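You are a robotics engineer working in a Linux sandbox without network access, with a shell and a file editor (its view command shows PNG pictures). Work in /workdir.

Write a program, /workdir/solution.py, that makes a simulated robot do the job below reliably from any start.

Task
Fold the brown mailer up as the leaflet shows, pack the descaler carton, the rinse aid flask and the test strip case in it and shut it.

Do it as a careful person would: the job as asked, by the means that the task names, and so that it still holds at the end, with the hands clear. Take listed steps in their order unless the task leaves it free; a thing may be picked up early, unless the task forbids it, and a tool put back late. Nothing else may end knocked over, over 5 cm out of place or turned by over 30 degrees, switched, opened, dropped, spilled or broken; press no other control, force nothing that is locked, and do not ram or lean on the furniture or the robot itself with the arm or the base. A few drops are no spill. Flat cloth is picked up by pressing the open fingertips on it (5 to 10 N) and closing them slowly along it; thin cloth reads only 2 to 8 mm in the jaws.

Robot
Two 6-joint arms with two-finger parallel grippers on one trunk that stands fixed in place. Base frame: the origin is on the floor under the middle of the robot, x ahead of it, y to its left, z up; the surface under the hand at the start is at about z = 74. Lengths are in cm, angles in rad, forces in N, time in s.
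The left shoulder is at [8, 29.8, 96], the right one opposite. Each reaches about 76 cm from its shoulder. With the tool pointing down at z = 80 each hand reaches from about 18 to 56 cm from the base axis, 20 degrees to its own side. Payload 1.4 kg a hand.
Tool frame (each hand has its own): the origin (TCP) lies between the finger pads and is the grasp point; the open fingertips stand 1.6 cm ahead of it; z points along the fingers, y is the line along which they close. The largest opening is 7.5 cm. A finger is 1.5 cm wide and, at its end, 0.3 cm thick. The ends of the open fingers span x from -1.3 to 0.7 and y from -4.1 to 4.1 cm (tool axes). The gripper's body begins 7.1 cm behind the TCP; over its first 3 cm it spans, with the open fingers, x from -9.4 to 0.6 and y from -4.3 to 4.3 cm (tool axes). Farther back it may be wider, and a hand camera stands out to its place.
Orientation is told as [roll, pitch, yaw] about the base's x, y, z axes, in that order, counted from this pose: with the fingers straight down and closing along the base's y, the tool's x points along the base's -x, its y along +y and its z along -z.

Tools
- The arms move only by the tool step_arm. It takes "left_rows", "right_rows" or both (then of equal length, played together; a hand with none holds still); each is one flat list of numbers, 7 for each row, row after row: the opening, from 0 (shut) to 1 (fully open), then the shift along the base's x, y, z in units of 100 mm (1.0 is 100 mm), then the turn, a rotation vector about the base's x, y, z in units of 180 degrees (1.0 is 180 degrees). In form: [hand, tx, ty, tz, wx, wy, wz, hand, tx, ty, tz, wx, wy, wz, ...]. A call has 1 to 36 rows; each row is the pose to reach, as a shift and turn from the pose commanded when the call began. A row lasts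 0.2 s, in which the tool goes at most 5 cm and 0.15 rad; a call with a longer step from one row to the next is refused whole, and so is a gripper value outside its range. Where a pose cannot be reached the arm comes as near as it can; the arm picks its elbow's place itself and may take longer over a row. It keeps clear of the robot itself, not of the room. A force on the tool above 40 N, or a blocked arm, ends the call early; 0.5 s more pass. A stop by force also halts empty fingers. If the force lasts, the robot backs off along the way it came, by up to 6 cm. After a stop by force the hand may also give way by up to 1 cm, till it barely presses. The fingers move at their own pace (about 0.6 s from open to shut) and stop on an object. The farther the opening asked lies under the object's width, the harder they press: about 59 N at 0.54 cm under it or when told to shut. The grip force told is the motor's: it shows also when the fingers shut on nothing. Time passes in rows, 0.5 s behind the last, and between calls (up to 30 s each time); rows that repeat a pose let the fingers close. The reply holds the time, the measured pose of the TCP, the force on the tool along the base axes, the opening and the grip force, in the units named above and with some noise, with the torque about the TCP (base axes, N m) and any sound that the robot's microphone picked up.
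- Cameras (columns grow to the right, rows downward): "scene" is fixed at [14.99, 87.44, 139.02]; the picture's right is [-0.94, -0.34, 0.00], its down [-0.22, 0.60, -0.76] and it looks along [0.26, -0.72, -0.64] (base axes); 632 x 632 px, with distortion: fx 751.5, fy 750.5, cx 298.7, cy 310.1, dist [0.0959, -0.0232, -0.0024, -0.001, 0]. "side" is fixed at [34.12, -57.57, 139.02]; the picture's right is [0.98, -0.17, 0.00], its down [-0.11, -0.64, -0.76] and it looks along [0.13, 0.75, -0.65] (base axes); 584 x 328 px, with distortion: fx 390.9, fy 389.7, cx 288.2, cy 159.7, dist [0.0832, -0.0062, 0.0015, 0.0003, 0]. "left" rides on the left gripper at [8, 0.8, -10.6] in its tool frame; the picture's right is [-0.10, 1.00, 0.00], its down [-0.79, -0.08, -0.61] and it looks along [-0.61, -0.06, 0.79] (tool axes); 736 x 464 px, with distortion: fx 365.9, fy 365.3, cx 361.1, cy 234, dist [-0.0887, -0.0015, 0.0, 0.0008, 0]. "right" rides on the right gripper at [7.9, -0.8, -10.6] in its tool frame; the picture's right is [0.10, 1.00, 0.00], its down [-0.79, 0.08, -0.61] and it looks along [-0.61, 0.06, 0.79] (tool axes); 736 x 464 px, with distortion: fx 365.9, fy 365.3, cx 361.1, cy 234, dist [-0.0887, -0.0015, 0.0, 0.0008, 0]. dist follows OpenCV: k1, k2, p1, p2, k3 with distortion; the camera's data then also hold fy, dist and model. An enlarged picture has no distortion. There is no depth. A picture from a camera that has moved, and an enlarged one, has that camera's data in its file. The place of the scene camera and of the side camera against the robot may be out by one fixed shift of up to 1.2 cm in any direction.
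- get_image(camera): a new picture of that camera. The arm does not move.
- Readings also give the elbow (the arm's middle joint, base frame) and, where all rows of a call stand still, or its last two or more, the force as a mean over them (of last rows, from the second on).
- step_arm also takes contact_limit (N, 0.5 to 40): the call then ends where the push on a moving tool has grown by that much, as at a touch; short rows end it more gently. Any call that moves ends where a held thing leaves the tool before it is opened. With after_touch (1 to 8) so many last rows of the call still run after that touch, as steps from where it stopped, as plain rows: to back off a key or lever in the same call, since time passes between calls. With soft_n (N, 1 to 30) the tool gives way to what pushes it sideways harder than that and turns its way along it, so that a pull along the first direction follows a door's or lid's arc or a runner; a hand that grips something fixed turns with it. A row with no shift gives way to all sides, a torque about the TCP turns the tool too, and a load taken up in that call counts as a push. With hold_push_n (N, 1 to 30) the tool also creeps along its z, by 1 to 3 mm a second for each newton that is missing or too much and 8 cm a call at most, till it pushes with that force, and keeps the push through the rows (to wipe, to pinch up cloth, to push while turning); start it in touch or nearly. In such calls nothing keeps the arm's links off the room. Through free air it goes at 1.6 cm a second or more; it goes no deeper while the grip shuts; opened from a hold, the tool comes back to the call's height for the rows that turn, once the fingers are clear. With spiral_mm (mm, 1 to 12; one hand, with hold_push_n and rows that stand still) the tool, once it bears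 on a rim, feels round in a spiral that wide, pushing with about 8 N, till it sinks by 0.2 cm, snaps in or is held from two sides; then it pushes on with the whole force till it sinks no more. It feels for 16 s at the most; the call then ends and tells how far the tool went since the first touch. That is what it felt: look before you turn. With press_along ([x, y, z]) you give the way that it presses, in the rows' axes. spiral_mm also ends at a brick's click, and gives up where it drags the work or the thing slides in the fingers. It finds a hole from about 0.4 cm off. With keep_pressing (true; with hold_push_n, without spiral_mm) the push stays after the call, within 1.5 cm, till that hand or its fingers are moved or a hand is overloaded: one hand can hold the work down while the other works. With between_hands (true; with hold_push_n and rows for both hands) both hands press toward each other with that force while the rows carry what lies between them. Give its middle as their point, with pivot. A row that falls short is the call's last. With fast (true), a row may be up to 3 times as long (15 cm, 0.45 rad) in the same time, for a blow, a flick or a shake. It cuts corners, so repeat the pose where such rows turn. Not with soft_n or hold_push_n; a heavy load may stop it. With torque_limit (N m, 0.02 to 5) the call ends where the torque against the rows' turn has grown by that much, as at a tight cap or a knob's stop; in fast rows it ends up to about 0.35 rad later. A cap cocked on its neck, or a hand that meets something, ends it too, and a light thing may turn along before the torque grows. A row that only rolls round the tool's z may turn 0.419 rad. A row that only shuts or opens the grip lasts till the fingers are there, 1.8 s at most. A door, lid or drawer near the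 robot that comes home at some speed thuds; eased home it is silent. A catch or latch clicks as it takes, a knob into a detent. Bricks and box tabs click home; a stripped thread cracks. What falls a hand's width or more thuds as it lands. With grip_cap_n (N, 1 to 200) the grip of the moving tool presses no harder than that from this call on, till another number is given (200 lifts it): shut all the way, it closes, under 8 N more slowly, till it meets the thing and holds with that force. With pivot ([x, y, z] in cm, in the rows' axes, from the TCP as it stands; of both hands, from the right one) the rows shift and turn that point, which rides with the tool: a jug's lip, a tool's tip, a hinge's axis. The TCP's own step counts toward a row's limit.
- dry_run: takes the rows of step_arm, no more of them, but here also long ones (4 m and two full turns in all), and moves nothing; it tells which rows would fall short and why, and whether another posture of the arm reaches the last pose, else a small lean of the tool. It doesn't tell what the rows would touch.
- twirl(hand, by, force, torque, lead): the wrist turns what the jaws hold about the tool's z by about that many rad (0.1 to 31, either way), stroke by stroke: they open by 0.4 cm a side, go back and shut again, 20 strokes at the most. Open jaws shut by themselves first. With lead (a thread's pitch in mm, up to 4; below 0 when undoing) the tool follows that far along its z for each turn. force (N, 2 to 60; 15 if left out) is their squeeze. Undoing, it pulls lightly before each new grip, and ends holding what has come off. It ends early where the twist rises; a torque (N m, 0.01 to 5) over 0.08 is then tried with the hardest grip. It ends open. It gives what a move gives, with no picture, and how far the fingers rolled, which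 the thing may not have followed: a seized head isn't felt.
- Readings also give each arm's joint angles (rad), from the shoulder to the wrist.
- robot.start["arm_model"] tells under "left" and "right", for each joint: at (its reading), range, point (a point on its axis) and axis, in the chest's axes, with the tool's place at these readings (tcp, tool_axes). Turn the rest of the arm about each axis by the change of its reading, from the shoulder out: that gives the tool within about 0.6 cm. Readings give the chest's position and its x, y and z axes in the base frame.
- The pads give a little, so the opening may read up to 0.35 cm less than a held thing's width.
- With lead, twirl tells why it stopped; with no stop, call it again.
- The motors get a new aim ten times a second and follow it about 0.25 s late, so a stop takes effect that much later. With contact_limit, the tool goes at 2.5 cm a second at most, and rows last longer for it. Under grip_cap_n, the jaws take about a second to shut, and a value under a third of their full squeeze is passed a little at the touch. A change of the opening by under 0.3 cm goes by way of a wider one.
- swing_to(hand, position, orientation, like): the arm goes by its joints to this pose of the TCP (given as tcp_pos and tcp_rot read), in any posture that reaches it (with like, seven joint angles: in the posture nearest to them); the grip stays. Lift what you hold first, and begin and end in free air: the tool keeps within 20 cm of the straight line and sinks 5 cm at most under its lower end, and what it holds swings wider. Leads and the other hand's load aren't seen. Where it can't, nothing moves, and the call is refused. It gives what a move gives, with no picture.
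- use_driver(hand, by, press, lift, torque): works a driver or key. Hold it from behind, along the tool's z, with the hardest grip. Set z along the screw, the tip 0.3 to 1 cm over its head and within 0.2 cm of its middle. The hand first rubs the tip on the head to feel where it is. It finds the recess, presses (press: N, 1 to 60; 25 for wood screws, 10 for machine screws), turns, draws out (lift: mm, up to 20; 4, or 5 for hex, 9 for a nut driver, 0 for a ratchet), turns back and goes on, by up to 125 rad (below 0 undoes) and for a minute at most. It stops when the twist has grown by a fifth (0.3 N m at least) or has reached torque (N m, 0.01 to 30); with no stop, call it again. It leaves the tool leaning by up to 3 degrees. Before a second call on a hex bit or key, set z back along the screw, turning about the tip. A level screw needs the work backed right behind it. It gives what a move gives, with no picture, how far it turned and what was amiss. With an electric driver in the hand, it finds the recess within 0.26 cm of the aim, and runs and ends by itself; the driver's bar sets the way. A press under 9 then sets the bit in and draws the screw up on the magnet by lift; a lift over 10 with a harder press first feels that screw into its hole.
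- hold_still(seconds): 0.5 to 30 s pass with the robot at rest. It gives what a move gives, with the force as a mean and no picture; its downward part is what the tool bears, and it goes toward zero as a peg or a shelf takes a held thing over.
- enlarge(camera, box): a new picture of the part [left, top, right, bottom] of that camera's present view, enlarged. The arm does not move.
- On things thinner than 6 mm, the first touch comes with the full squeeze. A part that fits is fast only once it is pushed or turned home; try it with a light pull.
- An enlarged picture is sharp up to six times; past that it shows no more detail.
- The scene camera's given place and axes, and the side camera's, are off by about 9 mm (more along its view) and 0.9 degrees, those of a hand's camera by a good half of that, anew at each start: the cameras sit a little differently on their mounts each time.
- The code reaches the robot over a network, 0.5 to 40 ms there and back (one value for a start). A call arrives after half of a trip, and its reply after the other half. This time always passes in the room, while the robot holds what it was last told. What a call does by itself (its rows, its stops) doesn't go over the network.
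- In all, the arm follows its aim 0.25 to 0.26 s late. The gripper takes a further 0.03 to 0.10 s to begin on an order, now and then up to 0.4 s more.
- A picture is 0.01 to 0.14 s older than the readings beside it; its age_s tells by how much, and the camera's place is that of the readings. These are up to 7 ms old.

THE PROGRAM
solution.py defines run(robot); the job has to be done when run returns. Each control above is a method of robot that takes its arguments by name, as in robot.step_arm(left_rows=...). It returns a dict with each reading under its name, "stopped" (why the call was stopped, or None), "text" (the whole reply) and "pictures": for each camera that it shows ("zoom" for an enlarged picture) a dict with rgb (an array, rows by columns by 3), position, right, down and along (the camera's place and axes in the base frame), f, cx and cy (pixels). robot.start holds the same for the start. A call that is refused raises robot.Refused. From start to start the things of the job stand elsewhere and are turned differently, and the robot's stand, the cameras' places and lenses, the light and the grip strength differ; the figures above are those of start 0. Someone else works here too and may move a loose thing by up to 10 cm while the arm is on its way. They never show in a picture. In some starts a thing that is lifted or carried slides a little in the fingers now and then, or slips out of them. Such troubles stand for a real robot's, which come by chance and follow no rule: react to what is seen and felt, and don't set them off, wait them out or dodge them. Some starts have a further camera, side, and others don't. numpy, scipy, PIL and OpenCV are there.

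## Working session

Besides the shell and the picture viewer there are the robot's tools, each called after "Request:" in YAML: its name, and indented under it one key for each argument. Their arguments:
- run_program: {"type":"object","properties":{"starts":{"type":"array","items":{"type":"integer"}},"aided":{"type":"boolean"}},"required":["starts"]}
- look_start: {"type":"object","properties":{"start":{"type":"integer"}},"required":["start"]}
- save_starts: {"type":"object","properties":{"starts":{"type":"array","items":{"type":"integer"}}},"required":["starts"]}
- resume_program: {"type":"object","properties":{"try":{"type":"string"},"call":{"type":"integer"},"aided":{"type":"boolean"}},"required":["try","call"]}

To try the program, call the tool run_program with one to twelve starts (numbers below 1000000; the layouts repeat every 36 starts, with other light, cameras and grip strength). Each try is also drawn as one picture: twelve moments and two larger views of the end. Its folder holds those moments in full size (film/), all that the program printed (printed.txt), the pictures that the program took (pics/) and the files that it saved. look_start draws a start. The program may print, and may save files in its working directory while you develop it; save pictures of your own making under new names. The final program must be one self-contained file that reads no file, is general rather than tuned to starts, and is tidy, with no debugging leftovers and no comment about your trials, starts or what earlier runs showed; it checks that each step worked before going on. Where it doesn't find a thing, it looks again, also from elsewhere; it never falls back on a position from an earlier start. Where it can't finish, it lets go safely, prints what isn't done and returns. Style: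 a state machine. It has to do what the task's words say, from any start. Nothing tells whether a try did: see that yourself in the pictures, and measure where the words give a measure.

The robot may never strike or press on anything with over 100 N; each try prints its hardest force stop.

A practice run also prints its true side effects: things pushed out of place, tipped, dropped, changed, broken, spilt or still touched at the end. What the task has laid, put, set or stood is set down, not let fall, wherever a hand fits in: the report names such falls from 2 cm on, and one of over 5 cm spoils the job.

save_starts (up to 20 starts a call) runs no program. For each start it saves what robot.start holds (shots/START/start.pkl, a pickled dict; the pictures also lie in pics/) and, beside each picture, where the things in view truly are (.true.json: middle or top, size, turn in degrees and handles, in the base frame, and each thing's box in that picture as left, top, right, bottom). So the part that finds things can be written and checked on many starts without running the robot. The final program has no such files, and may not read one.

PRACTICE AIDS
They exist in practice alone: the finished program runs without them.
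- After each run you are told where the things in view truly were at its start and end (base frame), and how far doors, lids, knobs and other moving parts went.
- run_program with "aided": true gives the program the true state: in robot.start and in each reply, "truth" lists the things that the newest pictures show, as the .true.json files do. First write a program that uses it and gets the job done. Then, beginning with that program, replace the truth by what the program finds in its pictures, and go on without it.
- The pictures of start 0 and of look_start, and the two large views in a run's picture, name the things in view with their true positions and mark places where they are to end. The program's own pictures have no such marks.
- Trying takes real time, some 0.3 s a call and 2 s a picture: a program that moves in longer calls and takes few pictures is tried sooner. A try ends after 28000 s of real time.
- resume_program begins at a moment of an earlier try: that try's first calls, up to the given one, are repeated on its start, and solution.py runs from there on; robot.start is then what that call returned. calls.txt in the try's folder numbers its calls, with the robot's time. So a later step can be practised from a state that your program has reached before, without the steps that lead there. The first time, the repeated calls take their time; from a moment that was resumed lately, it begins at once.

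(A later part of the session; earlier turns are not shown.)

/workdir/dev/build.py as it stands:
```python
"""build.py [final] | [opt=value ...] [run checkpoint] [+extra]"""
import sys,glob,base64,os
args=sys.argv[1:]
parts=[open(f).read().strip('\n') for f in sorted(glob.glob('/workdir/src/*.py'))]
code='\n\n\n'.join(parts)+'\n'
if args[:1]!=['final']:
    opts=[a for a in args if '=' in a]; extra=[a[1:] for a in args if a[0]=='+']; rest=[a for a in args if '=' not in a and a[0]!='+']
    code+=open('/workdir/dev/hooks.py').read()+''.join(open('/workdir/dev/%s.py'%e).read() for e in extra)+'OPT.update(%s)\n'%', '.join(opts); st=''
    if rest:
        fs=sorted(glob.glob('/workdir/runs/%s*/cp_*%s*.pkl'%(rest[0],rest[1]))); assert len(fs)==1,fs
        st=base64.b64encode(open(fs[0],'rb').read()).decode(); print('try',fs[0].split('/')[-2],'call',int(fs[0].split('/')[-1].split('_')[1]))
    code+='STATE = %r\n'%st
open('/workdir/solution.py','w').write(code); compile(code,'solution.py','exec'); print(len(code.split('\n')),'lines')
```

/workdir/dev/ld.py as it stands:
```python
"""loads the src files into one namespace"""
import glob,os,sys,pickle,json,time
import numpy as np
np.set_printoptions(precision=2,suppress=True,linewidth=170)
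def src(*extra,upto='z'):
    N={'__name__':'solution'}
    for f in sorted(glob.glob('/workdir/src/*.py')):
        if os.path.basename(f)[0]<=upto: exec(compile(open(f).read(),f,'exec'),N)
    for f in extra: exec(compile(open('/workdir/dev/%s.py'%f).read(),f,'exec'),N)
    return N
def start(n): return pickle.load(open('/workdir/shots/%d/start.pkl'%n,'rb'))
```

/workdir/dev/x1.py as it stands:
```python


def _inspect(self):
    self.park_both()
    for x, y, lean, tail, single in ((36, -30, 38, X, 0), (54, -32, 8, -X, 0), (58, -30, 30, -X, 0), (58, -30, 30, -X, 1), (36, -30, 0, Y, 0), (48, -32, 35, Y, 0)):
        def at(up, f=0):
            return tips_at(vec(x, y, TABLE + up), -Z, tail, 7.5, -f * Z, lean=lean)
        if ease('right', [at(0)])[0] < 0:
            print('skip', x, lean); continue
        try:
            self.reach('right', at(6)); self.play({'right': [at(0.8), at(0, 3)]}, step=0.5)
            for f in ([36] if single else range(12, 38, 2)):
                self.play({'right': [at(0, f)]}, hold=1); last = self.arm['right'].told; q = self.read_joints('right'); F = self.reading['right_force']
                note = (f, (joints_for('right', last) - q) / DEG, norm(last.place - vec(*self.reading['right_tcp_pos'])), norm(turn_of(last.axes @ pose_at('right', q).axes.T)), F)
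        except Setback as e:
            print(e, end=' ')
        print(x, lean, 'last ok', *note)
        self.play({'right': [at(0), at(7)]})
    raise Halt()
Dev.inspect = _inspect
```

Request:
run_program:
  starts: [0]
  aided: true

```text
start 0: the program ran to its end; ended at 141 s after 103 calls; force stops 0; side effects: none; picture: runs/059_start0/film.png
truly, at the start (base frame, cm): brown mailer middle [40.9, 17.5, 74.1], turned 122.0 degrees; descaler carton middle [32.3, -14.8, 74.9], turned 130.0 degrees; brown mailer inside top [40.5, 17.3, 74.3], turned 122.0 degrees; rinse aid flask middle [35.6, 48.7, 75.0], turned -142.0 degrees; test strip case middle [57.8, -12.6, 74.8], turned -137.0 degrees; brown mailer left lid wing middle [32.0, -1.3, 74.1], turned to 0.0 degrees (shut 90.0, open 0.0); brown mailer tuck flap middle [18.9, 3.8, 74.1], turned to -0.0 degrees (shut 90.0, open 0.0); brown mailer right back ear middle [27.2, 23.0, 74.1], turned to 0.0 degrees (shut 90.0, open 0.0); brown mailer right outer wall middle [33.8, 28.8, 74.1], turned to -0.0 degrees (shut 90.0, open 0.0); brown mailer right wall top middle [31.8, 32.0, 74.1], turned to 0.0 degrees (shut 90.0, open 0.0); brown mailer lid middle [26.0, 8.2, 74.1], turned to -0.0 degrees (shut 90.0, open 0.0); brown mailer right inner wall middle [29.8, 35.1, 74.1], turned to 0.0 degrees (shut 90.0, open 0.0); brown mailer left back ear middle [39.8, 2.8, 74.1], turned to 0.0 degrees (shut 90.0, open 0.0); brown mailer right lid wing middle [20.0, 17.8, 74.1], turned to 0.0 degrees (shut 90.0, open 0.0); brown mailer right front ear middle [41.9, 32.2, 74.1], turned to -0.0 degrees (shut 90.0, open 0.0); brown mailer back wall middle [33.3, 12.8, 74.1], turned to -0.0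 degrees (shut 90.0, open 0.0)
truly, at the end (base frame, cm): brown mailer middle [40.9, 17.5, 74.1], turned 122.0 degrees; descaler carton middle [32.3, -14.8, 74.9], turned 130.0 degrees; brown mailer inside top [40.5, 17.3, 74.3], turned 122.0 degrees; rinse aid flask middle [35.6, 48.7, 75.0], turned -142.0 degrees; test strip case middle [57.8, -12.6, 74.8], turned -137.0 degrees; brown mailer tuck flap middle [18.9, 3.8, 74.1], turned to -0.0 degrees (shut 90.0, open 0.0); brown mailer right back ear middle [27.2, 23.0, 74.1], turned to 0.0 degrees (shut 90.0, open 0.0); brown mailer right lid wing middle [20.0, 17.8, 74.1], turned to 0.0 degrees (shut 90.0, open 0.0); brown mailer right outer wall middle [33.8, 28.8, 74.1], turned to -0.0 degrees (shut 90.0, open 0.0); brown mailer lid middle [26.0, 8.2, 74.1], turned to -0.0 degrees (shut 90.0, open 0.0); brown mailer right wall top middle [31.8, 32.0, 74.1], turned to 0.0 degrees (shut 90.0, open 0.0); brown mailer right inner wall middle [29.8, 35.1, 74.1], turned to 0.0 degrees (shut 90.0, open 0.0); brown mailer back wall middle [33.3, 12.8, 74.1], turned to -0.0 degrees (shut 90.0, open 0.0); brown mailer right front ear middle [41.9, 32.2, 74.1], turned to -0.0 degrees (shut 90.0, open 0.0); brown mailer left lid wing middle [32.0, -1.3, 74.1], turned to 0.0 degrees (shut 90.0, open 0.0); brown mailer front wall middle [48.3, 22.2, 74.1], turned to 0.0 degrees (shut 90.0, open 0.0)
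truly, parts that move: brown mailer left lid wing turns from 90 (shut) to 0 (open) degrees: 0 at the start, 0 to 0 on the way, 0 at the end; brown mailer tuck flap turns from 90 (shut) to 0 (open) degrees: -0 at the start, -0 to -0 on the way, -0 at the end; brown mailer right back ear turns from 90 (shut) to 0 (open) degrees: 0 at the start, 0 to 0 on the way, 0 at the end; brown mailer right outer wall turns from 90 (shut) to 0 (open) degrees: -0 at the start, -0 to -0 on the way, -0 at the end; brown mailer right wall top turns from 90 (shut) to 0 (open) degrees: 0 at the start, 0 to 0 on the way, 0 at the end; brown mailer lid turns from 90 (shut) to 0 (open) degrees: -0 at the start, -0 to -0 on the way, -0 at the end; brown mailer right inner wall turns from 90 (shut) to 0 (open) degrees: 0 at the start, 0 to 0 on the way, 0 at the end; brown mailer left back ear turns from 90 (shut) to 0 (open) degrees: 0 at the start, 0 to 0 on the way, 0 at the end
survey: an arm fell short
survey: an arm fell short
survey: an arm fell short
survey: an arm fell short
survey: an arm fell short
an arm fell short
Not done: the step "survey" keeps failing. Not packed: test strip case, descaler carton, rinse aid flask. The mailer is not shut.
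surve@0 ! surve@47 ! surve@69 ! surve@92 ! surve@114 ! end t141
```

```bash
cd /workdir; grep "\*\*\|offsets\|shift\|mailer (" runs/059*/log.txt | cut -c1-330
```

```text
  27 t  46    ** right hand out of reach, approached as far as the arm can: row 5 (row 5: the arm would meet the robot's body; short by 0.3 cm and 0.017 rad)
  45 t  69    ** right hand out of reach, approached as far as the arm can: row 1 (row 1: the arm would meet the robot's body; short by 1.2 cm and 0.07 rad)
  63 t  91    ** right hand out of reach, approached as far as the arm can: row 1 (row 1: the arm would meet the robot's body; short by 1.4 cm and 0.07 rad)
  81 t 114    ** right hand out of reach, approached as far as the arm can: row 1 (row 1: the arm would meet the robot's body; short by 1.5 cm and 0.087 rad)
  99 t 136    ** right hand out of reach, approached as far as the arm can: row 1 (row 1: the arm would meet the robot's body; short by 1.5 cm and 0.087 rad)
 102 t 140    ** right hand out of reach, approached as far as the arm can: row 1 (row 1: the arm would meet the robot's body; short by 1.6 cm and 0.07 rad)
```

```bash
cd /workdir; ls; wc -l src/*.py dev/hooks.py dev/build.py dev/x1.py sim/off.py; ls runs | tail -5
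```

```text
data
dev
pics
runs
shots
sim
solution.py
src
start0
view
   291 src/a_geo.py
   141 src/b_kin.py
   415 src/c_eye.py
   111 src/d_cal.py
   182 src/e_arm.py
   247 src/f_moves.py
   243 src/g_plan.py
   145 src/h_crew.py
   360 src/i_job.py
   201 dev/hooks.py
    13 dev/build.py
    20 dev/x1.py
    44 sim/off.py
  2413 total
057_start7
057_start8
057_start9
058_start0
059_start0
```

```bash
cd /workdir; cat src/a_geo.py src/b_kin.py
```

```text
"""Folds the flat mailer, packs the three items and shuts the lid.

The program is a state machine (class Job).  Each state looks at the mailer with
a hand camera, does one fold, looks again and names the state that comes next.

Lengths are in cm, forces in N, torques in N m.  Joint angles are in rad, all
other angles in degrees.  The mailer's own frame has its origin on the table under
the middle of the base panel, x toward the right wall and y toward the lid.
"""
import re
from collections import Counter, namedtuple
from itertools import product, takewhile

import cv2
import numpy as np
from scipy.optimize import least_squares
from scipy.spatial.distance import cdist
from scipy.spatial.transform import Rotation

# ------------------------------------------------------------------ geometry

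DEG = np.pi / 180
TABLE = 74.0
X, Y, Z = np.eye(3)
DOWN = np.diag([-1.0, 1.0, -1.0])


class Setback(Exception):
    """A step did not go as planned; the state machine looks again and carries on."""


def vec(*values):
    return np.array(values, float)


def norm(v):
    return float(np.linalg.norm(v))


def sin(angle):
    return np.sin(angle * DEG)


def cos(angle):
    return np.cos(angle * DEG)


def wrap(angle):
    return (angle + 180) % 360 - 180


def cross(a, b):
    return vec(a[1] * b[2] - a[2] * b[1], a[2] * b[0] - a[0] * b[2], a[0] * b[1] - a[1] * b[0])


def turn(axis, angle=1.0):
    """The matrix of a turn by angle * |axis| degrees about the axis."""
    return cv2.Rodrigues(np.asarray(axis, float) * (angle * DEG))[0]


def turn_of(matrix):
    """A matrix's turn as a vector in degrees."""
    return Rotation.from_matrix(matrix).as_rotvec() / DEG


def way(outward, angle):
    """The direction that rises by the angle from a level one."""
    return outward * cos(angle) + Z * sin(angle)


def aim(fingers, tail):
    """Tool axes with z along `fingers` and the gripper's long side (-x) toward `tail`."""
    z = fingers / norm(fingers)
    x = z * (tail @ z) - tail
    x = x / norm(x)
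    return np.array([x, cross(z, x), z]).T


class Pose:
    """A hand's place, its axes, its opening, and the force and torque it is to exert."""

    def __init__(self, place, axes, width=0.0, force=(0, 0, 0), torque=(0, 0, 0)):
        self.place = np.asarray(place, float)
        self.axes = axes
        self.width = width
        self.force = np.asarray(force, float)
        self.torque = np.asarray(torque, float)

    def opened(self, width):
        return Pose(self.place, self.axes, width, self.force, self.torque)

    def loaded(self, force=(0, 0, 0), at=None, torque=(0, 0, 0)):
        lever = np.zeros(3) if at is None else (at - self.place) / 100
        return Pose(self.place, self.axes, self.width, force, cross(lever, force) + torque)

    def shifted(self, by):
        return Pose(self.place + by, self.axes, self.width)

    def raised(self, by):
        return self.shifted(by * Z)

    def drawn(self, by):
        return self.shifted(-by * self.axes[:, 2])

    def turned(self, matrix, about=0.0, shift=0.0):
        place = about + matrix @ (self.place - about) + shift
        return Pose(place, matrix @ self.axes, self.width, matrix @ self.force, matrix @ self.torque)

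    def toward(self, other, part):
        def mix(a, b):
            return a + (b - a) * part
        axes = turn(turn_of(other.axes @ self.axes.T), part) @ self.axes
        return Pose(mix(self.place, other.place), axes, mix(self.width, other.width),
                    mix(self.force, other.force), mix(self.torque, other.torque))


def tips_at(point, fingers, tail, width=0.0, force=(0, 0, 0), jaw=None, lean=0.0):
    """The pose that puts the fingertips at a point.

    With `jaw`, the tip of the finger on that side goes there.  `lean` lifts the
    gripper's long side, so that the tips rest on their other corner.
    """
    axes = aim(fingers, tail) @ turn(Y, -lean)
    side = 0.0 if jaw is None else np.sign(axes[:, 1] @ jaw) * width / 2
    tip = vec(0.6 * min(1.0, max(-1.0, lean / 8)), side, 1.6)
    return Pose(point - axes @ tip, axes, width).loaded(force, at=point)


class Frame:
    """A place on the table and a turn about the vertical."""

    def __init__(self, x, y, yaw):
        self.origin = vec(x, y, TABLE)
        self.yaw = wrap(yaw)
        self.axes = turn(Z, yaw)

    def points(self, local):
        return self.origin + np.asarray(local, float) @ self.axes.T

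    def local(self, points):
        return (points - self.origin) @ self.axes

    def pose(self, local):
        return local.turned(self.axes, shift=self.origin)

    def poses(self, path):
        return [self.pose(local) for local in path]

    def local_pose(self, pose):
        return pose.turned(self.axes.T, self.origin, -self.origin)

    def toward(self, other, part):
        x, y, _ = self.origin + (other.origin - self.origin) * part
        return Frame(x, y, self.yaw + wrap(other.yaw - self.yaw) * part)

    def near(self, other, distance, angle):
        return norm(other.origin - self.origin) < distance and abs(wrap(other.yaw - self.yaw)) < angle


# -------------------------------------------------------------------- mailer

HANDS = ('left', 'right')
OTHER = {'left': 'right', 'right': 'left'}
SIGN = {'left': -1, 'right': 1}
CARD = 0.3
WALL = 6.91
HALF_DEPTH = 5.39
LID_DEPTH = 10.46


def flipped(outline, sx=1, sy=1):
    points = [(sx * x, sy * y) for x, y in outline]
    return points if sx * sy > 0 else points[::-1]


def symmetric(outline):
    return outline + flipped(outline, -1)


def blank_panels():
    """Each panel's parent, a point on its crease, the crease's axis and its flat outline."""
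    ear = [(9.49, 5.68), (14.2, 5.68), (14.62, 6.08), (14.62, 10.5), (12.1, 11.95), (9.49, 12.18)]
    wing = [(8.72, 12.57), (9.9, 12.7), (11.0, 13.1), (12.9, 14.6), (14.7, 16.85), (14.72, 19.9), (8.72, 22.05)]
    outer = [(9.82, -5.5), (16.73, -5.5), (16.73, 5.5), (9.82, 5.5)]
    top = [(16.73, -5.13), (17.41, -5.13), (17.41, 5.13), (16.73, 5.13)]
    inner = [(17.41, -5.13), (24.3, -4.82), (24.3, 4.82), (17.41, 5.13)]
    panels = {
        'base': (None, 0 * X, X, symmetric([(9.82, -5.39), (9.82, 5.39)])),
        'front': ('base', -5.39 * Y, -X, symmetric([(9.49, -12.3), (9.49, -5.39)])),
        'back': ('base', 5.39 * Y, X, symmetric([(9.49, 5.39), (9.49, 12.3)])),
        'lid': ('back', 12.3 * Y, X, symmetric([(8.72, 12.3), (8.72, 22.76)])),
        'tuck': ('lid', 22.76 * Y, X, symmetric([(8.35, 22.76), (8.35, 26.6), (7.6, 28.3), (5.9, 29.0)])),
    }
    for side, k in SIGN.items():
        panels[side + ' front ear'] = ('front', k * 9.49 * X, -k * Y, flipped(ear, k, -1))
        panels[side + ' back ear'] = ('back', k * 9.49 * X, -k * Y, flipped(ear, k))
        panels[side + ' wing'] = ('lid', k * 8.72 * X, -k * Y, flipped(wing, k))
        panels[side + ' outer'] = ('base', k * 9.82 * X, -k * Y, flipped(outer, k))
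        panels[side + ' top'] = (side + ' outer', k * 16.73 * X, -k * Y, flipped(top, k))
        panels[side + ' inner'] = (side + ' top', k * 17.41 * X, -k * Y, flipped(inner, k))
    return panels


PANELS = blank_panels()
NAMES = list(PANELS)
INDEX = {name: i for i, name in enumerate(NAMES)}
PARENT = [INDEX.get(panel[0], -1) for panel in PANELS.values()]
OUTLINES = [np.array(panel[3]) for panel in PANELS.values()]


def panel_borders():
    """For each panel, rows (a, b, c) such that a x + b y + c is the distance outside a border."""
    borders = np.tile(vec(0, 0, -99), (len(NAMES), 8, 1))
    for i, outline in enumerate(OUTLINES):
        along = np.roll(outline, -1, axis=0) - outline
        outward = along[:, ::-1] * (1, -1) / np.linalg.norm(along, axis=1)[:, None]
        borders[i, :len(outline)] = np.c_[outward, -(outward * outline).sum(1)]
    return borders


def panel_lineage():
    """Entry [i, j] is true where panel i turns with the crease of panel j."""
    lineage = np.eye(len(NAMES), dtype=bool)
    for i in range(1, len(NAMES)):
        lineage[i] |= lineage[PARENT[i]]
    return lineage


BORDERS = panel_borders()
LINEAGE = panel_lineage()


class Mailer:
    """The mailer's place and the angle of each crease, with its panels in the base frame."""

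    def __init__(self, frame, angles=None):
        self.frame = frame
        self.angles = np.zeros(len(NAMES)) if angles is None else np.array(angles, float)
        self.axes = np.empty((len(NAMES), 3, 3))
        self.origins = np.empty((len(NAMES), 3))
        self.axes[0], self.origins[0] = frame.axes, frame.origin + CARD / 2 * Z
        for i in range(1, len(NAMES)):
            _, pivot, axis, _ = PANELS[NAMES[i]]
            fold = turn(axis, self.angles[i])
            self.axes[i] = self.axes[PARENT[i]] @ fold
            self.origins[i] = self.origins[PARENT[i]] + self.axes[PARENT[i]] @ (pivot - fold @ pivot)

    def __getitem__(self, name):
        return self.angles[INDEX[name]]

    def folded(self, changes):
        angles = self.angles.copy()
        for name, angle in changes.items():
            angles[INDEX[name]] = angle
        return Mailer(self.frame, angles)

    def moved(self, frame):
        return Mailer(frame, self.angles)

    def corners(self, i):
        return self.origins[i] + OUTLINES[i] @ self.axes[i, :, :2].T

    def outline(self, names=NAMES):
        return [self.corners(INDEX[name]) for name in names]

    def in_panels(self, points):
        """The points in each panel's own axes: panels by points by 3."""
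        return (points[None] - self.origins[:, None]) @ self.axes

    def distances(self, points):
        """The distance of each point from each panel."""
        local = self.in_panels(points)
        return np.hypot(np.maximum(outside_borders(local), 0), local[..., 2]) - CARD / 2

    def room(self, body, skip=()):
        """The clearance of balls (x, y, z, radius) from the panels that stand up from the table."""
        standing = [i for i, name in enumerate(NAMES) if name not in skip and self.corners(i)[:, 2].max() > TABLE + 2]
        return (self.distances(body[:, :3])[standing] - body[:, 3]).min(initial=9.0) if standing else 9.0

    def hides(self, eye, points):
        """Whether a panel lies between the eye and each point."""
        start, end = self.in_panels(eye[None]), self.in_panels(points)
        through = (start[..., 2] * end[..., 2] < 0) & (np.abs(end[..., 2]) > CARD * 0.6)
        part = start[..., 2] / np.where(through, start[..., 2] - end[..., 2], 1.0)
        return (through & (outside_borders(start + (end - start) * part[..., None]) < 0.1)).any(0)


def outside_borders(local):
    return (local[..., :2] @ BORDERS[..., :2].transpose(0, 2, 1) + BORDERS[:, None, :, 2]).max(-1)


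# ---------------------------------------------------------------- kinematics

LOWER = vec(-2.58, -1.53, 0.04, -1.535, 0.04, -2.058)
UPPER = vec(3.01, 2.05, 3.05, 1.535, 3.10, 2.058)
UPPER_ARM, FOREARM, WRIST = 26.4, np.hypot(24.5, 6.0), 7.4
ELBOW_SET = np.arctan2(6.0, 24.5)
WRIST_TO_TCP = vec(4.4, 0, 16.63)
STIFFNESS = vec(80, 80, 80, 10, 10, 10)
FULL_WIDTH = 7.5


def arm_base(hand):
    return vec(6, -30 * SIGN[hand], 96)


def wrist_axes(swing, pitch, tilt):
    return turn(Z, swing / DEG) @ turn(Y, pitch / DEG) @ turn(X, tilt / DEG) @ DOWN


def joints_for(hand, pose):
    """The six joint angles that give the pose, or None if it is too far away."""
    k = SIGN[hand]
    wrist = pose.place - pose.axes @ WRIST_TO_TCP - arm_base(hand)
    swing = np.arctan2(wrist[1], wrist[0])
    ahead, fingers = vec(np.cos(swing), np.sin(swing), 0), pose.axes[:, 2]
    tilt = np.arcsin(max(-1.0, min(1.0, ahead[0] * fingers[1] - ahead[1] * fingers[0])))
    pitch = np.arctan2(-(fingers @ ahead), -fingers[2])
    out = np.hypot(wrist[0], wrist[1]) - 2 + WRIST * np.sin(pitch)
    up = wrist[2] + WRIST * np.cos(pitch)
    span = np.hypot(out, up)
    spread = (span ** 2 + UPPER_ARM ** 2 - FOREARM ** 2) / (2 * span * UPPER_ARM)
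    if abs(spread) > 1:
        return None
    shoulder = np.arctan2(out, up) - np.arccos(spread)
    forearm = np.arctan2(out - UPPER_ARM * np.sin(shoulder), up - UPPER_ARM * np.cos(shoulder))
    elbow = (forearm + ELBOW_SET - shoulder) % (2 * np.pi)
    roll = wrist_axes(swing, pitch, tilt).T @ pose.axes[:, 0]
    return vec(k * swing, shoulder, elbow, pitch + np.pi - shoulder - elbow,
               np.pi / 2 - k * tilt, k * np.arctan2(roll[1], roll[0]))


def arm_points(hand, q):
    """Shoulder, elbow, end of the forearm and wrist, and a function for directions in the arm's plane."""
    ahead = vec(np.cos(q[0]), SIGN[hand] * np.sin(q[0]), 0)

    def direction(angle):
        return ahead * np.sin(angle) + Z * np.cos(angle)

    shoulder = arm_base(hand) + 2 * ahead
    elbow = shoulder + UPPER_ARM * direction(q[1])
    fore = elbow + FOREARM * direction(q[1] + q[2] - ELBOW_SET)
    return shoulder, elbow, fore, fore + WRIST * direction(q[1] + q[2] + q[3]), direction


def pose_at(hand, q, width=0.0):
    k = SIGN[hand]
    axes = wrist_axes(k * q[0], q[1] + q[2] + q[3] - np.pi, k * (np.pi / 2 - q[4])) @ turn(Z, k * q[5] / DEG)
    return Pose(arm_points(hand, q)[3] + axes @ WRIST_TO_TCP, axes, width)


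def joint_torques(hand, q, pose):
    """The joint torques that exert the pose's force and torque."""
    k = SIGN[hand]
    shoulder, elbow, fore, wrist, direction = arm_points(hand, q)
    across = cross(Z, direction(np.pi / 2))
    tilt_axis = -k * direction(q[1] + q[2] + q[3] - np.pi / 2)
    joints = ((arm_base(hand), k * Z), (shoulder, across), (elbow, across), (fore, across),
              (wrist, tilt_axis), (wrist, k * pose.axes[:, 2]))
    return vec(*(axis @ (cross((pose.place - point) / 100, pose.force) + pose.torque) for point, axis in joints))


def joint_room(q):
    """How far the joints are from their limits, and the arm from being stretched out."""
    if q is None:
        return -9.0
    return min((q - LOWER).min(), (UPPER - q).min(), (q[2] - ELBOW_SET - 0.3) / 2)


FINGER_BALLS = np.array([(-0.2, 0.2, 0.7, 0.9), (-1.2, 0.3, -1.7, 1.8), (-1.4, 0.9, -4.6, 2.2),
                         (-5, 0.7, -5, 1.8), (-8, 0.3, -6, 1.5)])
BODY_BALLS = np.array([(x, y, -8, 2.0) for x in (-1, -7.8) for y in (-2.8, 0, 2.8)]
                      + [(-4.4, y, -8.8, 2.2) for y in (-3.4, 3.4)]
                      + [(-4.4, 0, z, 3.3) for z in (-11.5, -15.5, -19)]
                      + [(1, 0, -13, 1), (4.5, 0, -12.5, 1), (8.5, 0, -11.3, 1.9)])
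FINGERS = 2 * len(FINGER_BALLS)
SHOULDERS = np.array([(7, y, 95, 6.5) for y in (-30, 30)])


def balls(hand, pose, q=None):
    """Rows (x, y, z, radius) of balls that fill the fingers, the hand and the arm."""
    q = joints_for(hand, pose) if q is None else q
    finger = FINGER_BALLS + (0, pose.width / 2, 0, 0)
    tool = np.vstack([finger, finger * (1, -1, 1, 1), BODY_BALLS])
    tool[:, :3] = pose.place + tool[:, :3] @ pose.axes.T
    shoulder, elbow, fore, wrist, direction = arm_points(hand, q)
    knee = elbow + 6 * direction(q[1] + q[2] - np.pi / 2)
    arm = [(*(wrist + 4.5 * direction(q[1] + q[2] + q[3] - np.pi / 2)), 3.8), (*fore, 4.6)]
    arm += [(*(knee + (fore - knee) * part), 4.0) for part in (0.82, 0.65, 0.45, 0.25, 0.05)]
    arm += [(*(shoulder + (elbow - shoulder) * part), 4.6) for part in (1.0, 0.75, 0.5)]
    return np.vstack([tool, arm])


def gap(these, those):
    return (cdist(these[:, :3], those[:, :3]) - these[:, None, 3] - those[None, :, 3]).min()


def platform_room(body):
    """The clearance of a hand and its forearm from the robot's stand, and of the hand from the shoulders."""
    low = body[:-3]
    return min((np.hypot(np.maximum(low[:, 0] - 15, 0), np.maximum(low[:, 2] - 89, 0)) - low[:, 3]).min(),
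               gap(body[:FINGERS + len(BODY_BALLS)], SHOULDERS))


def table_room(body):
    return (body[FINGERS:, 2] - body[FINGERS:, 3]).min() - TABLE


def ease(hand, path):
    """How easily the hand follows the path (it can if above 0), and the balls that it sweeps."""
    worst, swept = 1.0, []
    for pose in path:
        q = joints_for(hand, pose)
        worst = min(worst, (joint_room(q) - 0.03) / 0.25)
        if worst < 0:
            return worst - 1, None
        swept.append(balls(hand, pose, q))
        worst = min(worst, (min(platform_room(swept[-1]), table_room(swept[-1])) - 0.8) / 3)
        if norm(pose.force) > 5:
            ordered = np.clip(q + joint_torques(hand, q, pose) / STIFFNESS, LOWER, UPPER)
            order = pose_at(hand, ordered, pose.width)
            worst = min(worst, (platform_room(balls(hand, order, ordered)) - 0.5) / 2, (15 - norm(order.place - pose.place)) / 2)
    return worst, np.vstack(swept)


def joint_path(hand, start, goal):
    """The poses on the way from one pose to another when all joints move evenly."""
    first, last = joints_for(hand, start), joints_for(hand, goal)
    count = int(max(np.abs(last - first).max() / 0.11, norm(goal.place - start.place) / 3.5)) + 1
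    return [pose_at(hand, first + (last - first) * (i + 1) / count, goal.width) for i in range(count)]
```

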